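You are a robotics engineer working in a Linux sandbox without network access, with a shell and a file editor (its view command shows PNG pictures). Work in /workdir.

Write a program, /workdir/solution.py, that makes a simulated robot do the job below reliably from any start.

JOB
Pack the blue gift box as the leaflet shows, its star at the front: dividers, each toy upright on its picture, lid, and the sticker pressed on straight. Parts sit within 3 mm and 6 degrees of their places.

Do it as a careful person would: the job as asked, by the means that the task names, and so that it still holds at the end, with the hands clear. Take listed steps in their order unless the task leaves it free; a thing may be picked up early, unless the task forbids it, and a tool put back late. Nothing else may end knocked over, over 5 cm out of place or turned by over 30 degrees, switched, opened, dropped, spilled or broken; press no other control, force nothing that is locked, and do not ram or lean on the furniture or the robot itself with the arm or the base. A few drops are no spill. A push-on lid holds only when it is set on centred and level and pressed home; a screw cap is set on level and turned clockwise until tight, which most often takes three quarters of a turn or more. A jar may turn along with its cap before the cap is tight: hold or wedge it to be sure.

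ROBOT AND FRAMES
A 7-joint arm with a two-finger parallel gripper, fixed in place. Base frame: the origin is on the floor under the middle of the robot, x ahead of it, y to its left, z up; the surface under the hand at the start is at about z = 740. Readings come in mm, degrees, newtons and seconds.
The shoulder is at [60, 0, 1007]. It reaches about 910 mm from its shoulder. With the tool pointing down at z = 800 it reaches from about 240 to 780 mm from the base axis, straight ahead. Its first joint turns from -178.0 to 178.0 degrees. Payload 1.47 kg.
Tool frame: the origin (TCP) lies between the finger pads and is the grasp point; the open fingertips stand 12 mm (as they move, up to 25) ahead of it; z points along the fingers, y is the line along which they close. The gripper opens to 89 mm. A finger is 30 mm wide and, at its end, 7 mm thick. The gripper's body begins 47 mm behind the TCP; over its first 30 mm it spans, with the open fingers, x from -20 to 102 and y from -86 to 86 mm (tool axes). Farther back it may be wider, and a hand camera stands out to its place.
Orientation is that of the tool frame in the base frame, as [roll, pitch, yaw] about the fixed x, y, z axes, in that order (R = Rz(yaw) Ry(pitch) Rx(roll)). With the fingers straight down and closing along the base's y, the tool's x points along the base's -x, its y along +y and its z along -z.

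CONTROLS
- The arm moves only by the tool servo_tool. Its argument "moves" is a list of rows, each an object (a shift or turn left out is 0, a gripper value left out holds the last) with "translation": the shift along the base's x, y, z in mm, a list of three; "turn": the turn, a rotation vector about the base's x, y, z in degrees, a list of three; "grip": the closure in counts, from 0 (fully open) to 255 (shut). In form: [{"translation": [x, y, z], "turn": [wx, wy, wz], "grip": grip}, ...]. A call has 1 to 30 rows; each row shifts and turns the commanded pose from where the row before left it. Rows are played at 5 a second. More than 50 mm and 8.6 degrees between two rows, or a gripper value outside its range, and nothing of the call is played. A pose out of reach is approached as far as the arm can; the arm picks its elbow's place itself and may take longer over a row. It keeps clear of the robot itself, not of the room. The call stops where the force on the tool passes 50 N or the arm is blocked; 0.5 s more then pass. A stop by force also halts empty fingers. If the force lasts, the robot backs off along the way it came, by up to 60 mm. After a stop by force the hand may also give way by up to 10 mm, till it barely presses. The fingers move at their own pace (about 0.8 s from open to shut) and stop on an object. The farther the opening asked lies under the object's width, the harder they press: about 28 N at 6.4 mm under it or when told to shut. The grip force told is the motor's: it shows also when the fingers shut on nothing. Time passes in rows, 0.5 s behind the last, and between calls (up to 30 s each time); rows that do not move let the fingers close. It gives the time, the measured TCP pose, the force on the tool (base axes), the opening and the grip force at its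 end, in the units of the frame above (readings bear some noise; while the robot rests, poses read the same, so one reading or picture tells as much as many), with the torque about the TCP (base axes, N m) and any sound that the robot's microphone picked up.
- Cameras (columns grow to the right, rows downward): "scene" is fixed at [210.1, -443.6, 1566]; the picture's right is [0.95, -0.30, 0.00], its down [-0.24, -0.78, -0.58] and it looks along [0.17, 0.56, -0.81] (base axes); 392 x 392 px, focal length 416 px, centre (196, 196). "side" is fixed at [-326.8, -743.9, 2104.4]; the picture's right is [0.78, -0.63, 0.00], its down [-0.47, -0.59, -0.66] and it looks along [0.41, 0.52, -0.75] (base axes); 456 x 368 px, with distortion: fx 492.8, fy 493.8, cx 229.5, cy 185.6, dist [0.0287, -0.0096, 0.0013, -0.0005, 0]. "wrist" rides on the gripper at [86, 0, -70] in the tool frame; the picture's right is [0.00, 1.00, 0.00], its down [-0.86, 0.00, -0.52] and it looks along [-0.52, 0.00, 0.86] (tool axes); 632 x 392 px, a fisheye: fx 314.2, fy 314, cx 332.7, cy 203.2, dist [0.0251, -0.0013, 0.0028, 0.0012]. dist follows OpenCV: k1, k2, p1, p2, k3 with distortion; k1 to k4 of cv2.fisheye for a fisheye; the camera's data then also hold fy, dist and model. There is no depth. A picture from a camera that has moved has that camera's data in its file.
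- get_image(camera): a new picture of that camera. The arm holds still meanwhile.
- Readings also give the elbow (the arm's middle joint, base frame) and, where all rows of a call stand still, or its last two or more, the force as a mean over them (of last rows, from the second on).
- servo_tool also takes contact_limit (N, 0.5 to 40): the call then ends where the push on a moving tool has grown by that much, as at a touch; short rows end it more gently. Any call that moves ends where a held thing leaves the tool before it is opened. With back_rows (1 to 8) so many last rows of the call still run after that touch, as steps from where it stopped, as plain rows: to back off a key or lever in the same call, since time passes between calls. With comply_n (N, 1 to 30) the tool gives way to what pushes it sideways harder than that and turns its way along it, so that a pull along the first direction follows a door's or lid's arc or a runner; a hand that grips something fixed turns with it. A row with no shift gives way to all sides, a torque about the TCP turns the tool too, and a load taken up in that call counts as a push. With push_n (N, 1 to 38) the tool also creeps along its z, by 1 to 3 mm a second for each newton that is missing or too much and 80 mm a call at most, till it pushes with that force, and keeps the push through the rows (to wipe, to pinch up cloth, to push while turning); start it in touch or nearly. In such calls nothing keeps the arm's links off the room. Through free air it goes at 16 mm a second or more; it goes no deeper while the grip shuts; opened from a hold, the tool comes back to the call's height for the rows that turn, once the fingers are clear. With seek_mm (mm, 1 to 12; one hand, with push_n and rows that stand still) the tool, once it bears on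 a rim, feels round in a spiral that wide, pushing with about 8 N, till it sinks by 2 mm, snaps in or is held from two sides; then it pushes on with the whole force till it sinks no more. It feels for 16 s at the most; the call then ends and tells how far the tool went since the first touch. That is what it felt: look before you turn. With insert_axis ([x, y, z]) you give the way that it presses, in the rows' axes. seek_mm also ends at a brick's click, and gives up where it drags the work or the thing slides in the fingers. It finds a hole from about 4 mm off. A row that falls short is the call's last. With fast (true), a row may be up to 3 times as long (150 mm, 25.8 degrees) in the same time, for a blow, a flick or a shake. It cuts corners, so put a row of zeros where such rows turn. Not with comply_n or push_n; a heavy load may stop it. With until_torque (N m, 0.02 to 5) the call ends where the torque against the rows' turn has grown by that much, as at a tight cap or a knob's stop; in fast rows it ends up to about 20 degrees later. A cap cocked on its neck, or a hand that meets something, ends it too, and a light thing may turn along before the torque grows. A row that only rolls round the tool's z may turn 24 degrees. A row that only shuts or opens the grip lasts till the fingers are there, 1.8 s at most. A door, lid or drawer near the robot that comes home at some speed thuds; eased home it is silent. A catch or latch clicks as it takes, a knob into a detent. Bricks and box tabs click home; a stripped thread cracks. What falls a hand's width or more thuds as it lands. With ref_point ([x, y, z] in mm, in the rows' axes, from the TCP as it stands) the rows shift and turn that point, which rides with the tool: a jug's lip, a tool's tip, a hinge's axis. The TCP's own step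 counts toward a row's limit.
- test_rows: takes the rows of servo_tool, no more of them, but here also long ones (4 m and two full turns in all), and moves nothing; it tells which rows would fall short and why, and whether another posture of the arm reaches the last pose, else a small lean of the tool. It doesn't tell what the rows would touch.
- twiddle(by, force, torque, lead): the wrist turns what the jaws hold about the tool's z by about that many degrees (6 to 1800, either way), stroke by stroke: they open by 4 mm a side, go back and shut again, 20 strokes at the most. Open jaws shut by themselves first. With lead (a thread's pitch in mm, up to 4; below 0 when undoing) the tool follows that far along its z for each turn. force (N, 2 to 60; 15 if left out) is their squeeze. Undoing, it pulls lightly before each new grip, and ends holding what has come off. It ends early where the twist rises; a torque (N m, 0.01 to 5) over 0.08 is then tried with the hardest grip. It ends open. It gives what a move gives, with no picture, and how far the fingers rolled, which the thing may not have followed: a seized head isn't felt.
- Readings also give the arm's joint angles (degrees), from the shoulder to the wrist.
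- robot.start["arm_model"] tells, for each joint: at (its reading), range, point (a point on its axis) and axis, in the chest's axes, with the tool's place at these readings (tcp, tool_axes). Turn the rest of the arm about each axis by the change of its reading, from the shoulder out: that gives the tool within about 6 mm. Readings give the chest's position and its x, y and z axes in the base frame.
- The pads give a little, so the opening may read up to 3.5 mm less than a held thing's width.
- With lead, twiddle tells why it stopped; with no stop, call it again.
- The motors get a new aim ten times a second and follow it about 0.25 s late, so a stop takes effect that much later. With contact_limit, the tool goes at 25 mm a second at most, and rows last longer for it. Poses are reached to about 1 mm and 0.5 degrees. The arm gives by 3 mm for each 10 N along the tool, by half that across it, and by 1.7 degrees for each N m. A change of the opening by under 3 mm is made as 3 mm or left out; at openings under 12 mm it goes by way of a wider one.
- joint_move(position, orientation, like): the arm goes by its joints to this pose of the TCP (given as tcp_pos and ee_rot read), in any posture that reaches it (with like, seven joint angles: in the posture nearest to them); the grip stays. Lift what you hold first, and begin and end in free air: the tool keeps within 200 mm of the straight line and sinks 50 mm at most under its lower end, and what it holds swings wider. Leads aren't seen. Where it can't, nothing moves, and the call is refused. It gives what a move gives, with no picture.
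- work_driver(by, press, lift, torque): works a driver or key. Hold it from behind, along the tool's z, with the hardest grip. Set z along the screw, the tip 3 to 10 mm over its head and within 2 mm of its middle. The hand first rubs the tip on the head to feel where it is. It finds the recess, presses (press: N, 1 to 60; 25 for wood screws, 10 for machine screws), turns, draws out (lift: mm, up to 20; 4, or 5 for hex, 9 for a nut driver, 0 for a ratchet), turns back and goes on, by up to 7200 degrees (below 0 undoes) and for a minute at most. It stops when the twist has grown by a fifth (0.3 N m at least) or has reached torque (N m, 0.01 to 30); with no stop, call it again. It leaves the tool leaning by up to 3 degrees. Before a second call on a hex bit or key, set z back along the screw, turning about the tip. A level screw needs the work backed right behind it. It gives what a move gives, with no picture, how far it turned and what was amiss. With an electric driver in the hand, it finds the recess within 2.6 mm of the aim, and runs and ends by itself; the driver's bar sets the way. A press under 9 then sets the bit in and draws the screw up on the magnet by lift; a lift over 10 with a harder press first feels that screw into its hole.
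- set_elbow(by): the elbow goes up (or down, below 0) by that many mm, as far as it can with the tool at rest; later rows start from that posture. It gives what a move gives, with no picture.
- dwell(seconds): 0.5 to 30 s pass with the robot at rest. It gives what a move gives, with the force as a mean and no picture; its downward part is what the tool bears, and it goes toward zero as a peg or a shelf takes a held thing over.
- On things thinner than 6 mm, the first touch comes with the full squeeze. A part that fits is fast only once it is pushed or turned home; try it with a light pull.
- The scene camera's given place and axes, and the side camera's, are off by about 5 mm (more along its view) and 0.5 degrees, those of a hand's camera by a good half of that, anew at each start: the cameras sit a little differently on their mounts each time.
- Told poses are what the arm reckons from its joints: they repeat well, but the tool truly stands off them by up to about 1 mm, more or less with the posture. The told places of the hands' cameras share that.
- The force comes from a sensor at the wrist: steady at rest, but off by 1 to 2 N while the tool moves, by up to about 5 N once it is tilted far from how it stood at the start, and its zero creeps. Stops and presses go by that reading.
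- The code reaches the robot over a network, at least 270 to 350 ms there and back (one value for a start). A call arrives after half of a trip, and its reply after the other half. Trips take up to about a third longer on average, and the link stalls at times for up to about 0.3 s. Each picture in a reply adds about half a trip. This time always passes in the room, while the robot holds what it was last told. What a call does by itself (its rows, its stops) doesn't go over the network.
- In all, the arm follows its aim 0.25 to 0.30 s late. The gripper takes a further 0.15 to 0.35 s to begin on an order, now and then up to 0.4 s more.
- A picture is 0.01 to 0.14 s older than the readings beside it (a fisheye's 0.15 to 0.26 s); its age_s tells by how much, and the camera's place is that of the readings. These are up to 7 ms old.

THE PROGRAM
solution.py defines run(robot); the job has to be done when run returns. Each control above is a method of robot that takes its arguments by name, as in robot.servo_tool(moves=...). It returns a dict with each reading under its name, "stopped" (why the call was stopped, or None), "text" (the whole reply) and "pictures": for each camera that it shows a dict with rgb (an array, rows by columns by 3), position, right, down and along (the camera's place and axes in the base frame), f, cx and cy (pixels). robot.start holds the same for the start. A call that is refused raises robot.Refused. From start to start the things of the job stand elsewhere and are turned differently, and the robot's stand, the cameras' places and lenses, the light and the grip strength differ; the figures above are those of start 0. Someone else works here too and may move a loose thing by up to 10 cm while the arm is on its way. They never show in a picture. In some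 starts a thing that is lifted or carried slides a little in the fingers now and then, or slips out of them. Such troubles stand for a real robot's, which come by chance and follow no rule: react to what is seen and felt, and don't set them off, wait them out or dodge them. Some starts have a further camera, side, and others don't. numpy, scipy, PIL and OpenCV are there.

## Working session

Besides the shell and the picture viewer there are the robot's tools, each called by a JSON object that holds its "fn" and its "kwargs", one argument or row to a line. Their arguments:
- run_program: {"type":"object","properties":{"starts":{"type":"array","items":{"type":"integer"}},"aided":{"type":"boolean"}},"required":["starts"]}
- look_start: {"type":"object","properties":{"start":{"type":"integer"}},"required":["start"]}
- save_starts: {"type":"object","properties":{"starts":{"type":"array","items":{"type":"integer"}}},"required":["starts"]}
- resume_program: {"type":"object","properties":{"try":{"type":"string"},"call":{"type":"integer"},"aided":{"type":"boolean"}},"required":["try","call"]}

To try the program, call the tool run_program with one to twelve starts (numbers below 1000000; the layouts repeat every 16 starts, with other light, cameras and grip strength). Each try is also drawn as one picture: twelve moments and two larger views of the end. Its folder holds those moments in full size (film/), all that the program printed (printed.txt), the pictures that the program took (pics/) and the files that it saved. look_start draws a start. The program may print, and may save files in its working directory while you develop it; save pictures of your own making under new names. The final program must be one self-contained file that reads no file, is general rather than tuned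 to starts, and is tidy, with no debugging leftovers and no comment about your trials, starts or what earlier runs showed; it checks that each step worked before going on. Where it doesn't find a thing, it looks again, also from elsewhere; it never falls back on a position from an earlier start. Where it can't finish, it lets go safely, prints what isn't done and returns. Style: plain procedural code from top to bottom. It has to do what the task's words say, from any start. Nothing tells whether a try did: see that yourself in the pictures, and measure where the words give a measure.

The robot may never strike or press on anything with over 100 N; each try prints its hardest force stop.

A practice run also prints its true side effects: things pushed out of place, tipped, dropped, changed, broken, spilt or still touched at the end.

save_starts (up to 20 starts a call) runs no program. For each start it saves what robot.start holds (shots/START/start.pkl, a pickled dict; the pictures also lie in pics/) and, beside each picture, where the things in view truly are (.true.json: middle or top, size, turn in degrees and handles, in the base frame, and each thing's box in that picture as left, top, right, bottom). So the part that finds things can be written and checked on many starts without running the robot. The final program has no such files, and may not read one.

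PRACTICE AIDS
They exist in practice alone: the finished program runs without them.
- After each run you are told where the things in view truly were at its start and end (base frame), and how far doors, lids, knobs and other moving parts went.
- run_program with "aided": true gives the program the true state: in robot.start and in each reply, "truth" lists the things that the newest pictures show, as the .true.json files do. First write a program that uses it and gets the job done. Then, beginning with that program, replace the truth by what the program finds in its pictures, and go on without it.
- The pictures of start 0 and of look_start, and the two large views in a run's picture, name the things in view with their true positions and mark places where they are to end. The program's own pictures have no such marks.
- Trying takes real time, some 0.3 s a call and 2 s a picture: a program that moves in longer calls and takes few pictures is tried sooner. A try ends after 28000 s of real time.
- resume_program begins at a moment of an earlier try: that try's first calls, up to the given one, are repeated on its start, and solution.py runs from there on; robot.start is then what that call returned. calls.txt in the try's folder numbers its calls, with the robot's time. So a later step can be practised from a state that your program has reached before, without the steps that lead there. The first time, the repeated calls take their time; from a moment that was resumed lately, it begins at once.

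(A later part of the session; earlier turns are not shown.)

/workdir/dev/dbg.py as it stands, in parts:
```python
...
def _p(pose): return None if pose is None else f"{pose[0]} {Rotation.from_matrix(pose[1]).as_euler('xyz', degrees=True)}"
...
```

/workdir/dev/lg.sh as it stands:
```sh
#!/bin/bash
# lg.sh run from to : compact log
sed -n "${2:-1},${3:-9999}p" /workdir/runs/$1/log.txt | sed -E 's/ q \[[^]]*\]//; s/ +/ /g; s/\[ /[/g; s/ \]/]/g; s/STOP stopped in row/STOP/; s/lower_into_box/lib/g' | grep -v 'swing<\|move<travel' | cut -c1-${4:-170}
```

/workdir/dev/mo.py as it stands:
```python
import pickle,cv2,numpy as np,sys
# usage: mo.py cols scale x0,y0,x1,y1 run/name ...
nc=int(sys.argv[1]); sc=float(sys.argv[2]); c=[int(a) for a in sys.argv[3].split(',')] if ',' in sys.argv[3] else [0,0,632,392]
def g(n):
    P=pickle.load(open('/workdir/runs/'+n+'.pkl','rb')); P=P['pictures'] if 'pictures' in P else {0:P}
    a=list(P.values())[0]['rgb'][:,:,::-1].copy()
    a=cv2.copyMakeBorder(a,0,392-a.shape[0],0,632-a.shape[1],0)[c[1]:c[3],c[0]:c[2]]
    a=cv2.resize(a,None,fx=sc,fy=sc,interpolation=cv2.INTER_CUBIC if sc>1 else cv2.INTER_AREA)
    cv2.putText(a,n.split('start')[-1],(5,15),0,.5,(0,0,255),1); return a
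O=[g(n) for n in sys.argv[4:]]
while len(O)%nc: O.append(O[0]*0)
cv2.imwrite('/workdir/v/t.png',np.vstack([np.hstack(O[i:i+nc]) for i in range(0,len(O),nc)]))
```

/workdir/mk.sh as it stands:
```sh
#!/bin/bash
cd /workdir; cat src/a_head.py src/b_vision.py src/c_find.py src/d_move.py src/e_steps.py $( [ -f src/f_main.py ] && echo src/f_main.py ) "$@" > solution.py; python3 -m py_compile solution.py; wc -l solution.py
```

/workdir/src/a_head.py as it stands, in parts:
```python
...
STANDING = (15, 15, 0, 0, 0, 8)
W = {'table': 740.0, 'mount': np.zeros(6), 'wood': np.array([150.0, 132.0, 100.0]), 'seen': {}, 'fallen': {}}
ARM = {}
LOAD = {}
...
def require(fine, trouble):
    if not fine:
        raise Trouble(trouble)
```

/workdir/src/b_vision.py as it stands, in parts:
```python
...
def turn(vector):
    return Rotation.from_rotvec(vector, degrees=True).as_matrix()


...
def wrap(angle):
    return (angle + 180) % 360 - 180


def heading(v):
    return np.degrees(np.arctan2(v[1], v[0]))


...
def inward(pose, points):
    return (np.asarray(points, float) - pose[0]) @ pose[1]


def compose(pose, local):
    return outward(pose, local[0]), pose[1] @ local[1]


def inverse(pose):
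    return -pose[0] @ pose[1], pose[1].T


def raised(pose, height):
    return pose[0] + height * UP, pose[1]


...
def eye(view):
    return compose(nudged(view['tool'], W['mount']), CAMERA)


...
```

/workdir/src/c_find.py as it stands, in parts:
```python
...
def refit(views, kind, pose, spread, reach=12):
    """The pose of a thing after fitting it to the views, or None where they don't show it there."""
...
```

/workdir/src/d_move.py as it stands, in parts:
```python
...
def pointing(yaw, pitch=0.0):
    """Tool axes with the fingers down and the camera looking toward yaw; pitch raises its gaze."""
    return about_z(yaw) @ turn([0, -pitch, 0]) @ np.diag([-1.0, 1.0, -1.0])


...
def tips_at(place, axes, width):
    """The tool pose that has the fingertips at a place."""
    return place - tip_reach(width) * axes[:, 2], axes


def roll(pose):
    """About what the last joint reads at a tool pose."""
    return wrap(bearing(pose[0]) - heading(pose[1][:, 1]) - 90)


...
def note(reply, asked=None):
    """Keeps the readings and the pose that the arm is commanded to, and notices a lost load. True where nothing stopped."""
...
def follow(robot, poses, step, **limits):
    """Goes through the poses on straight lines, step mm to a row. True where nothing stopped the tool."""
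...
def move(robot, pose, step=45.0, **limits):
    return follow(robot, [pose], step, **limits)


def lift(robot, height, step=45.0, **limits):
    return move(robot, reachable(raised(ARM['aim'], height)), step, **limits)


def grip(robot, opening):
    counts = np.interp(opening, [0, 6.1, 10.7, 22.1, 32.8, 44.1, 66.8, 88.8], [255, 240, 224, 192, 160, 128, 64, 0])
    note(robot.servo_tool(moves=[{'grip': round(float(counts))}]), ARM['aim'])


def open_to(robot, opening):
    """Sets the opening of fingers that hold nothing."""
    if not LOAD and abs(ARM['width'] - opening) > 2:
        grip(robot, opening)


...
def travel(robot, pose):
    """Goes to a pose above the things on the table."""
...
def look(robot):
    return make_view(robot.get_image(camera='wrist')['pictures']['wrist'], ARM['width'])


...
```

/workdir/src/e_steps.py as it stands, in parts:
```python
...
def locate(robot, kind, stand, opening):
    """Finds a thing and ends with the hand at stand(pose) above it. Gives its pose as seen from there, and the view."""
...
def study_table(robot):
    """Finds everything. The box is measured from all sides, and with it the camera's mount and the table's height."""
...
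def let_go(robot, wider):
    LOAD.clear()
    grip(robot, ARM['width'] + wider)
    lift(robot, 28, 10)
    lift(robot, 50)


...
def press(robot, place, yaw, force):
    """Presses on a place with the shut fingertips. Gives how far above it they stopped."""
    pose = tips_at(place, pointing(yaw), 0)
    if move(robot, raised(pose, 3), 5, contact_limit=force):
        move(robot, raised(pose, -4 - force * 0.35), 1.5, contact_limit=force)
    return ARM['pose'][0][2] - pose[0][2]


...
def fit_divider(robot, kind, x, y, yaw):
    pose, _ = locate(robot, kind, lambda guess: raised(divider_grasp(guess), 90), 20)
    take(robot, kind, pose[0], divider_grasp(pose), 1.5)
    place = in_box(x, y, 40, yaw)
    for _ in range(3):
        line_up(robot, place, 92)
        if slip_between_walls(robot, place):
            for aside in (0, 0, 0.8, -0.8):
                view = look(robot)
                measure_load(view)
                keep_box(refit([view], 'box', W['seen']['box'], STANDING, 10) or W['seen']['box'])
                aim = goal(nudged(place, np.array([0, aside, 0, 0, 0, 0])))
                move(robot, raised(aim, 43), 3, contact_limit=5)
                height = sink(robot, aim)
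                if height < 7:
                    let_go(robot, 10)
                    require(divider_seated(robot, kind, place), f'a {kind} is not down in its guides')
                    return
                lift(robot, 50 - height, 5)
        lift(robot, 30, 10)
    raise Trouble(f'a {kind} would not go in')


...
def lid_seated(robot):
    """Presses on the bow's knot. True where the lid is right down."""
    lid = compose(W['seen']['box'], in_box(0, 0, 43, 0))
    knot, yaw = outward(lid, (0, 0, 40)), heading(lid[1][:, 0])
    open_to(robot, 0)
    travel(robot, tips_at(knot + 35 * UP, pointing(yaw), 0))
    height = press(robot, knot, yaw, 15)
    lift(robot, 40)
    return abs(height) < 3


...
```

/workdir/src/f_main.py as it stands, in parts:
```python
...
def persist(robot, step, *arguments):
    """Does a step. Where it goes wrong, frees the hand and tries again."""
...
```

View /workdir/v/t.png

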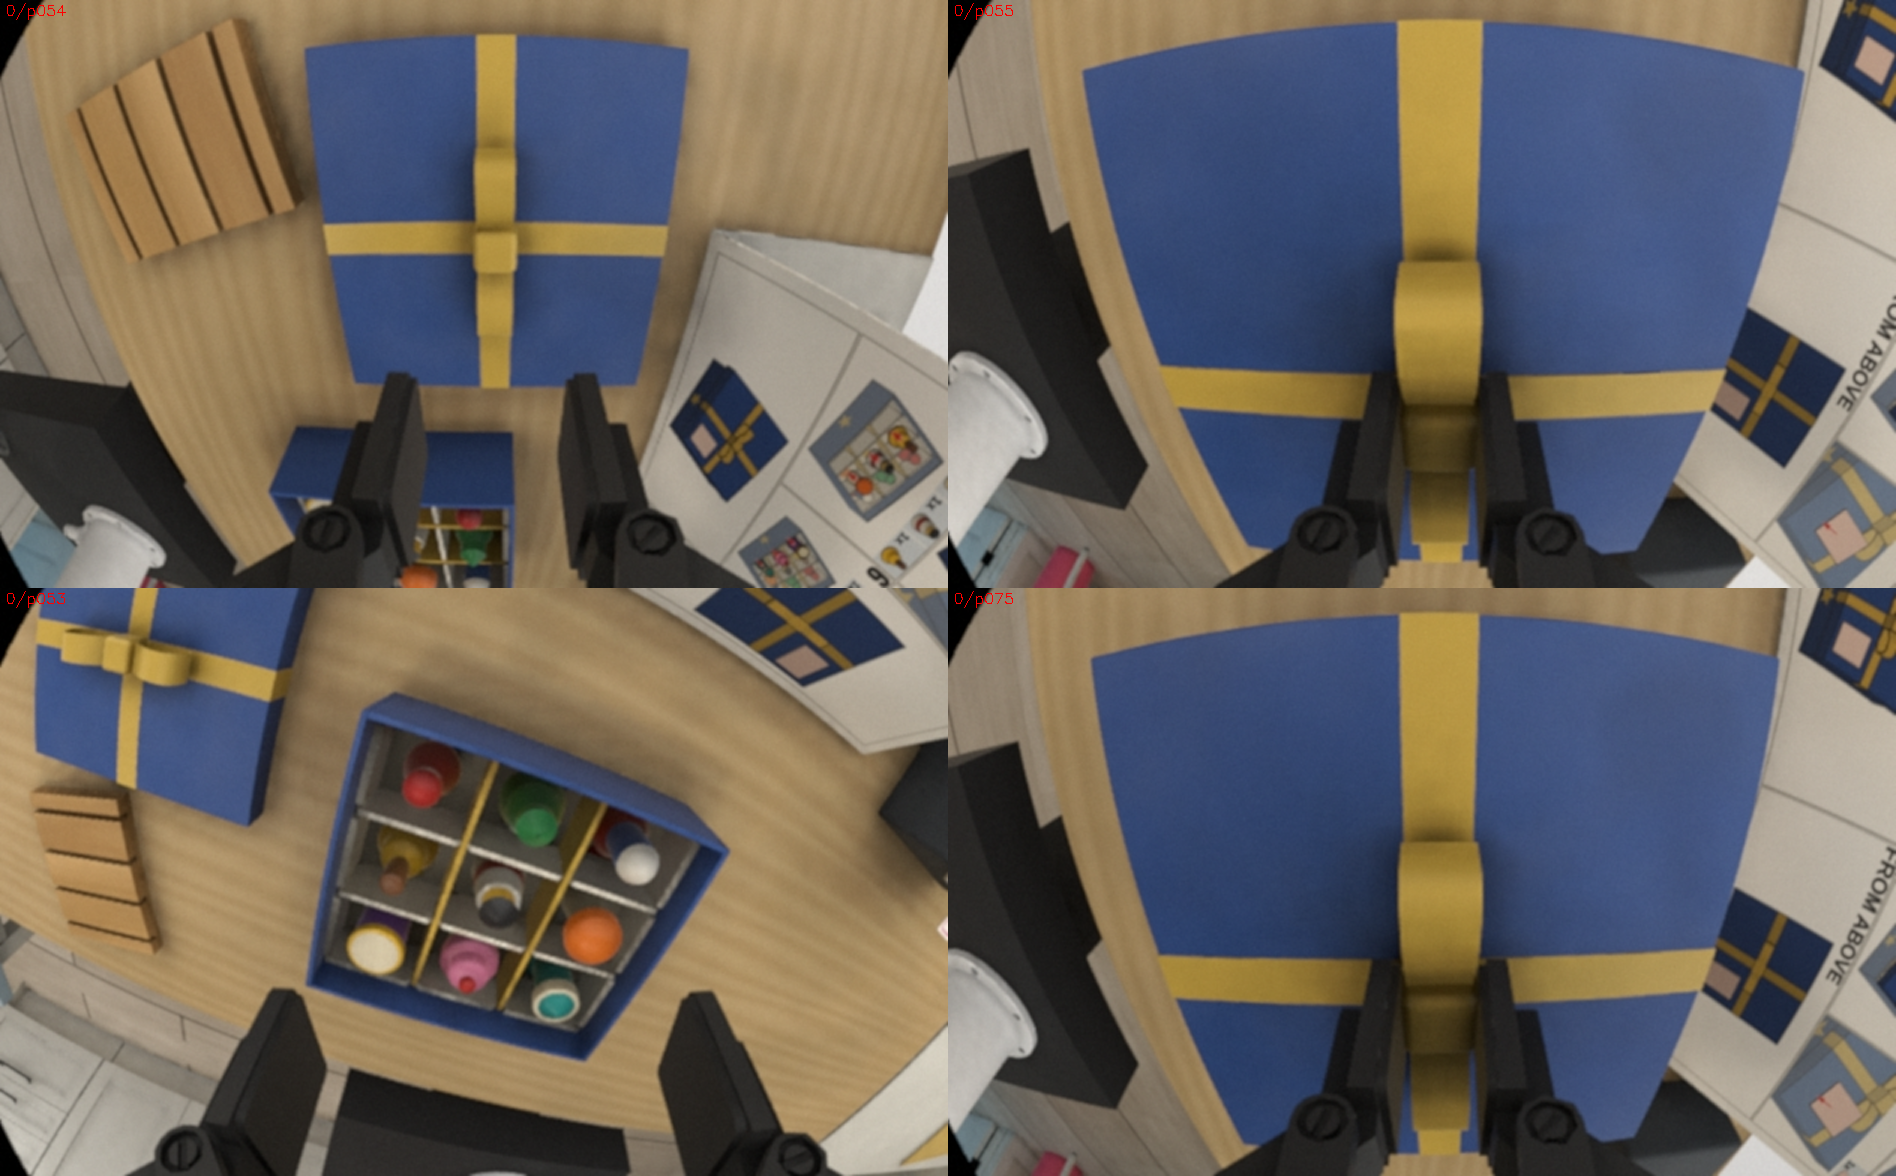

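```bash
cd /workdir; python3 - <<'E'
e=open('src/e_steps.py').read()
e=e.replace('''    height = press(robot, knot, yaw, 15)
    lift(robot, 40)
    return abs(height) < 3
''','''    for force in (20, 37):
        height = press(robot, knot, yaw, force)
        lift(robot, 35 - height)
        if height < 1.5:
            break
    return abs(height) < 2.5
''')
e=e.replace('''        if height < 7:
            let_go(robot, 16)''','''        if height < 15:
            let_go(robot, 16)''')
e+='''

# ---------------------------------------------------------------- sticker

def pinch(frame, along, height, lean, flip):
    """A tool pose with the fingertips over a frame's y axis, their faces across it, leaning to point along it."""
    return compose(frame, tips_at(np.array([0, along, height]), turn([lean, 0, 0]) @ pointing(flip), 3))


def sticker_place():
    return compose(W['seen']['box'], (np.array([53, -47, 65.0]), np.eye(3)))


def sticker_flip(sticker):
    """Which way round the hand takes the sticker, so that the last joint suits the feeder and the lid."""
    return min((0, 180), key=lambda flip: max(abs(roll(pinch(sticker, 0, 0, 0, flip))),
                                              abs(roll(pinch(sticker_place(), 0, 0, 0, flip))) - 30))


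def peel_sticker(robot):
    """Scoops the overhanging end up on one finger, pinches it and peels the sticker off."""
    sticker, _ = locate(robot, 'sticker', lambda guess: pinch(guess, -10, 85, 0, sticker_flip(guess)), 32)
    W['seen']['sticker'] = sticker
    flip = sticker_flip(sticker)
    open_to(robot, 18)
    move(robot, pinch(sticker, -38, 40, 42, flip))
    require(move(robot, pinch(sticker, -38, -2, 42, flip), 5, contact_limit=8), 'the hand met something at the feeder')
    move(robot, pinch(sticker, -15.6, -2, 42, flip), 5)
    move(robot, pinch(sticker, -13, 4, 42, flip), 2)
    grip(robot, 0)
    pinched = refit([look(robot)], 'free end', sticker, STANDING, 16)
    require(pinched, 'the sticker is not between the fingers')
    LOAD.update(kind='sticker', narrowest=-1, flip=flip, held=compose(inverse(ARM['aim']), pinched),
                seat=compose(inverse(pinched), sticker))
    move(robot, pinch(sticker, -21, 36, 42, flip), 3)
    move(robot, pinch(sticker, -21, 96, 42, flip), 10)
    move(robot, pinch(sticker, -21, 110, 10, flip))


def rolling_out(frame, slopes):
    """Tool poses that keep the sticker's free edge in place while its free end takes these slopes."""
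    share = np.linspace(0, 1, 50) ** 2
    bends = [np.radians(slope + (80 - slope) * share) for slope in slopes]
    return [pinch(frame, 28 - 41.3 * np.cos(bend).mean(), 41.3 * np.sin(bend).mean(), 10, LOAD['flip'])
            for bend in bends]
'''
open('src/e_steps.py','w').write(e)
E
cat > dev/x1.py <<'E'


def _st(robot, tag):
    v = look(robot); T = sticker_place()
    t = [t for t in _N['truth'] if 'sticker' in t['name']]; b = [t for t in _N['truth'] if 'lid' in t['name']]
    p = refit([v], 'free end', T, STANDING, 16)
    l = refit([v], 'lid', W['seen']['lid'], STANDING, 16)
    print(tag, f"p{_N['pic']-1:03d}", 'true', t and b and (T[1].T @ (np.array(t[0]['centre']) - b[0]['centre']) - [53, -47, 0], wrap(t[0]['yaw'] - heading(T[1][:, 0])).round(), t[0]['foot_top_z']), 'fit', p and _p(compose(inverse(T), p)), round(_N['q'], 2), 'lid', l and inward(W['seen']['lid'], l[0])[:2])
def run(robot):
    note(robot.start)
    study_table(robot)
    persist(robot, close_lid)
    peel_sticker(robot)
    print('seat', _p(LOAD['seat']), 'flip', LOAD['flip'])
    frame = compose(sticker_place(), LOAD['seat']); flip = LOAD['flip']
    path = rolling_out(frame, (80, 65, 45, 20, 0))
    travel(robot, raised(path[0], 30)); _st(robot, 'hover')
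    move(robot, raised(path[0], 4), 10)
    follow(robot, path[:3], 2); _st(robot, 'a45')
    follow(robot, path[3:4], 2); _st(robot, 'a20')
    follow(robot, path[4:], 2); _st(robot, 'a0')
    follow(robot, path[::-1] + [raised(path[0], 15)], 2); _st(robot, 'peeled')
    follow(robot, [raised(path[0], 4)] + path, 2); _st(robot, 'a0')
    move(robot, pinch(frame, -8.5, 10, 10, flip), 2); _st(robot, 'h10')
    LOAD.clear(); grip(robot, 7); _st(robot, 'open')
    move(robot, pinch(frame, -17, 6, 10, flip), 2); _st(robot, 'r17')
    move(robot, pinch(frame, -27, 5, 10, flip), 2); _st(robot, 'r27')
    move(robot, pinch(frame, -42, 5, 10, flip), 2); _st(robot, 'r42')
    move(robot, pinch(frame, -45, 60, 10, flip), 10); _st(robot, 'up')
E
./mk.sh dev/x1.py dev/dbg.py
```

```text
1224 solution.py
```

{"fn": "run_program", "kwargs": {
  "starts": [0,2],
  "aided": true
}}

```text
start 0: the program ran to its end; ended at 191 s after 102 calls; force stops 0; side effects: none; picture: runs/027_start0/film.png
truly, at the start (base frame, mm): toy gift box middle [479.0, 163.0, 771.0], turned -89.0 degrees; long divider middle [356.0, 451.0, 763.0], turned -77.0 degrees; short divider middle [323.0, 444.0, 763.0], turned -77.0 degrees; long divider middle [423.0, 466.0, 763.0], turned -77.0 degrees; short divider middle [390.0, 459.0, 763.0], turned -77.0 degrees; wooden skittle middle [333.0, -241.0, 766.0], turned -172.0 degrees; wooden tree middle [415.0, -26.0, 766.0], turned -120.0 degrees; wooden rocket middle [562.0, -111.0, 766.0], turned -168.0 degrees; wooden bell middle [590.0, 23.0, 766.0], turned 13.0 degrees; wooden lighthouse middle [356.0, 197.0, 766.0], turned 69.0 degrees; wooden toadstool middle [279.0, 25.0, 766.0], turned -101.0 degrees; wooden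 drum middle [290.0, 252.0, 763.0], turned -27.0 degrees; wooden cupcake middle [349.0, 280.0, 766.0], turned -160.0 degrees; wooden tower middle [391.0, -210.0, 766.0], turned -69.0 degrees; ribboned lid middle [547.0, 405.0, 762.0], turned -90.0 degrees; gift sticker middle [610.0, -116.0, 816.0], turned -96.0 degrees
truly, at the end (base frame, mm): toy gift box middle [437.0, 152.0, 771.0], turned -99.0 degrees; long divider middle [356.0, 451.0, 763.0], turned -77.0 degrees; short divider middle [323.0, 444.0, 763.0], turned -77.0 degrees; long divider middle [423.0, 466.0, 763.0], turned -77.0 degrees; short divider middle [390.0, 459.0, 763.0], turned -77.0 degrees; wooden skittle middle [333.0, -241.0, 766.0], turned -172.0 degrees; wooden tree middle [415.0, -26.0, 766.0], turned -120.0 degrees; wooden rocket middle [562.0, -111.0, 766.0], turned -168.0 degrees; wooden bell middle [590.0, 23.0, 766.0], turned 13.0 degrees; wooden lighthouse middle [348.0, 198.0, 766.0], turned 72.0 degrees; wooden toadstool middle [279.0, 25.0, 766.0], turned -101.0 degrees; wooden drum middle [290.0, 252.0, 763.0], turned -27.0 degrees; wooden cupcake middle [349.0, 280.0, 766.0], turned -160.0 degrees; wooden tower middle [391.0, -210.0, 766.0], turned -69.0 degrees; ribboned lid middle [436.0, 152.0, 807.0], turned -99.0 degrees; gift sticker middle [388.0, 104.0, 806.0], turned -97.0 degrees
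seat [ 2.7 -1.8  0. ] [0.  0.  0.5] flip 180
hover p017 true (array([ 2.5, 20.9, 53. ]), np.float64(1.0), [832.0, 887.0]) fit None 0.79 lid [0.3 0.5]
a45 p018 true (array([ 1.4, 15.9, 22. ]), np.float64(1.0), [805.0, 850.0]) fit [-2.4  3.8  0. ] [0.  0.  0.4] 0.72 lid [0.2 0.7]
a20 p019 true (array([ 1.3, 11.9, 17. ]), np.float64(1.0), [805.0, 841.0]) fit [ 1.8 -0.5  0. ] [0.  0.  0.7] 0.57 lid [-0.4  1.3]
a0 p020 true (array([ 1.3,  9.9, 13. ]), np.float64(1.0), [805.0, 832.0]) fit [-0.5 -1.2  0. ] [0.  0.  0.6] 0.59 lid [-0.2  1.3]
peeled p021 true (array([ 1.6, 23.9, 37. ]), np.float64(1.0), [816.0, 872.0]) fit None 0.76 lid [ 0.9 -3.1]
a0 p022 true (array([ 1.4, 12.9, 13. ]), np.float64(1.0), [805.0, 832.0]) fit [-1.4 -0.6  0. ] [0.  0.  0.6] 0.65 lid [-0.3 -2. ]
h10 p023 true (array([ 1.4, 12.9,  9. ]), np.float64(1.0), [805.0, 826.0]) fit [ 1.8 -1.8  0. ] [0.  0.  0.6] 0.54 lid [-0.7 -3.3]
open p024 true (array([ 1.3, 11.9,  8. ]), np.float64(-0.0), [806.0, 825.0]) fit [ 1.8 -1.6  0. ] [0.  0.  0.5] 0.46 lid None
r17 p025 true (array([1.3, 7.9, 6. ]), np.float64(-0.0), [806.0, 821.0]) fit [-0.3  1.4  0. ] [0. 0. 0.] 0.52 lid [-2.8 -2.4]
r27 p026 true (array([0.2, 6. , 5. ]), np.float64(-1.0), [805.0, 820.0]) fit [ 2.3 -9.6  0. ] [ 0.   0.  -1.5] 0.53 lid [-1.9 -9.8]
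r42 p027 true (array([-0.8,  5. ,  4. ]), np.float64(-2.0), [805.0, 818.0]) fit None 0.58 lid [  0.8 -24.8]
up p028 true (array([-5.9, -1.9, -1. ]), np.float64(-8.0), [806.0, 807.0]) fit None 0.11 lid None
cpu 17 pics 29

start 2: the program ran to its end; ended at 132 s after 75 calls; force stops 0; side effects: tb label is still touched; picture: runs/027_start2/film.png
truly, at the start (base frame, mm): toy gift box middle [251.0, 545.0, 771.0], turned -51.0 degrees; long divider middle [14.0, 604.0, 763.0], turned -48.0 degrees; short divider middle [-11.0, 582.0, 763.0], turned -48.0 degrees; long divider middle [65.0, 650.0, 763.0], turned -48.0 degrees; short divider middle [39.0, 627.0, 763.0], turned -48.0 degrees; wooden skittle middle [481.0, 356.0, 766.0], turned 91.0 degrees; wooden tree middle [306.0, 380.0, 766.0], turned -129.0 degrees; wooden rocket middle [424.0, 163.0, 766.0], turned -35.0 degrees; wooden bell middle [421.0, 558.0, 766.0], turned -173.0 degrees; wooden lighthouse middle [311.0, 671.0, 766.0], turned -41.0 degrees; wooden toadstool middle [479.0, 261.0, 766.0], turned 160.0 degrees; wooden drum middle [376.0, 477.0, 763.0], turned -106.0 degrees; wooden cupcake middle [340.0, 301.0, 766.0], turned 135.0 degrees; wooden tower middle [510.0, 153.0, 766.0], turned 159.0 degrees; ribboned lid middle [153.0, 749.0, 762.0], turned -48.0 degrees; gift sticker middle [517.0, 441.0, 816.0], turned -75.0 degrees
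truly, at the end (base frame, mm): toy gift box middle [251.0, 547.0, 771.0], turned -51.0 degrees; long divider middle [14.0, 604.0, 763.0], turned -48.0 degrees; short divider middle [-11.0, 582.0, 763.0], turned -48.0 degrees; long divider middle [65.0, 650.0, 763.0], turned -48.0 degrees; short divider middle [39.0, 627.0, 763.0], turned -48.0 degrees; wooden skittle middle [481.0, 356.0, 766.0], turned 91.0 degrees; wooden tree middle [306.0, 380.0, 766.0], turned -129.0 degrees; wooden rocket middle [424.0, 163.0, 766.0], turned -35.0 degrees; wooden bell middle [421.0, 558.0, 766.0], turned -173.0 degrees; wooden lighthouse middle [311.0, 671.0, 766.0], turned -41.0 degrees; wooden toadstool middle [479.0, 261.0, 766.0], turned 160.0 degrees; wooden drum middle [376.0, 477.0, 763.0], turned -106.0 degrees; wooden cupcake middle [340.0, 301.0, 766.0], turned 135.0 degrees; wooden tower middle [510.0, 153.0, 766.0], turned 159.0 degrees; ribboned lid middle [252.0, 547.0, 806.0], turned -51.0 degrees; gift sticker middle [519.0, 442.0, 821.0], turned -75.0 degrees
T 75 the sticker is not between the fingers
GAVE UP the sticker is not between the fingers
cpu 15 pics 17
```

```bash
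cd /workdir/dev; python3 mo.py 4 1.5 160,70,500,330 027_start0/p015 027_start0/p016 027_start0/p017 027_start0/p018 027_start0/p019 027_start0/p020 027_start0/p023 027_start0/p024 027_start0/p026 027_start0/p027 027_start2/p015 027_start2/p016 2>&1 || cat mo.py; cd ..; dev/lg.sh 027_start0 | tail -52 | grep -v refit | cut -c1-110; dev/lg.sh 027_start2 | tail -12
```

```text
 #74 138s move<peel_sticker [573.0, -110.6, 869.5] F [1.2, -0.5, 0.8] w 0.4
 #75 140s move<peel_sticker [572.9, -110.8, 929.6] F [1.2, -0.2, 0.8] w 0.4
 #76 142s move<peel_sticker [584.2, -112.0, 949.3] F [0.3, 0.0, 0.1] w 0.4
#79 p017 HELD gift sticker [0.9 0.3 42.] tilt 80 w 0.4
 #80 150s move [446.5, 106.6, 874.3] F [0.1, 0.0, 0.1] w 0.4
 #81 153s [431.6, 107.0, 863.7] F [0.2, -0.2, 0.2] w 0.4
#82 p018 HELD gift sticker [0.5 -10.9 38.2] tilt 54 w 0.4
 #83 156s [424.3, 106.3, 854.7] F [0.1, 0.0, 0.3] w 0.4
#84 p019 HELD gift sticker [-0.1 -14.8 34.8] tilt 41 w 0.4
 #85 158s [420.8, 107.0, 846.0] F [0.1, 0.2, 0.2] w 0.4
#86 p020 HELD gift sticker [0.6 -17.1 30.5] tilt 27 w 0.4
 #87 166s [446.7, 106.7, 885.3] F [0.3, 0.0, 0.1] w 0.4
#88 p021 HELD gift sticker [-0.1 0.1 41.9] tilt 80 w 0.4
 #89 173s [420.7, 106.7, 846.2] F [0.6, -0.7, 0.2] w 0.4
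#90 p022 HELD gift sticker [0.3 -17.2 30.7] tilt 21 w 0.4
 #91 176s move [418.1, 106.2, 839.8] F [0.4, 0.0, 0.4] w 0.4
#92 p023 HELD gift sticker [-0.2 -18.2 28.4] tilt 1 w 0.4
 #93 178s grip [418.3, 106.3, 839.9] F [0.2, -0.1, 0.3] w 5.2
#94 p024 
 #95 181s move [410.5, 106.8, 836.1] F [1.0, -0.4, 1.1] w 5.7
#96 p025 
 #97 184s move [399.7, 107.0, 834.4] F [1.3, -1.2, 2.2] w 6.3
#98 p026 
 #99 187s move [384.6, 106.2, 834.8] F [1.3, 0.5, 1.9] w 6.1
#100 p027 
 #101 190s move [380.8, 106.2, 889.7] F [0.3, -0.4, 0.0] w 5.2
#102 p028 
 #65 116s move<lift<travel [250.2, 544.9, 929.8] F [-0.3, 0.5, 0.2] w 32.0
#68 p015 locate<peel_sticker 
 refit sticker [516.8 440.8 815.6] [0. 0. -75.2] d [0.4 0.7 0.] q 1.00 TRUE [517.0, 441.0, 816.0] -75.0 tilt 0
 #69 121s grip<open_to<peel_sticker [506.6, 438.8, 925.0] F [-0.2, 0.2, 0.6] w 17.9
 #70 123s move<peel_sticker [463.7, 427.0, 873.0] F [0.1, -1.1, 0.2] w 17.9
 #71 126s move<peel_sticker [464.4, 426.7, 830.9] F [0.2, -0.8, 0.3] w 17.9
 #72 128s move<peel_sticker [485.3, 432.7, 830.4] F [0.1, -1.3, 0.4] w 17.9
 #73 130s move<peel_sticker [487.4, 432.7, 837.1] F [-1.1, -1.4, 0.5] w 17.9
 #74 132s grip<peel_sticker [488.4, 433.1, 837.2] F [0.5, -1.1, 0.9] w 0.4
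#75 p016 peel_sticker 
 refit free end None d None q 0.43 TRUE [519.0, 442.0, 821.0] -75.0 tilt 25
TROUBLE the sticker is not between the fingers
```

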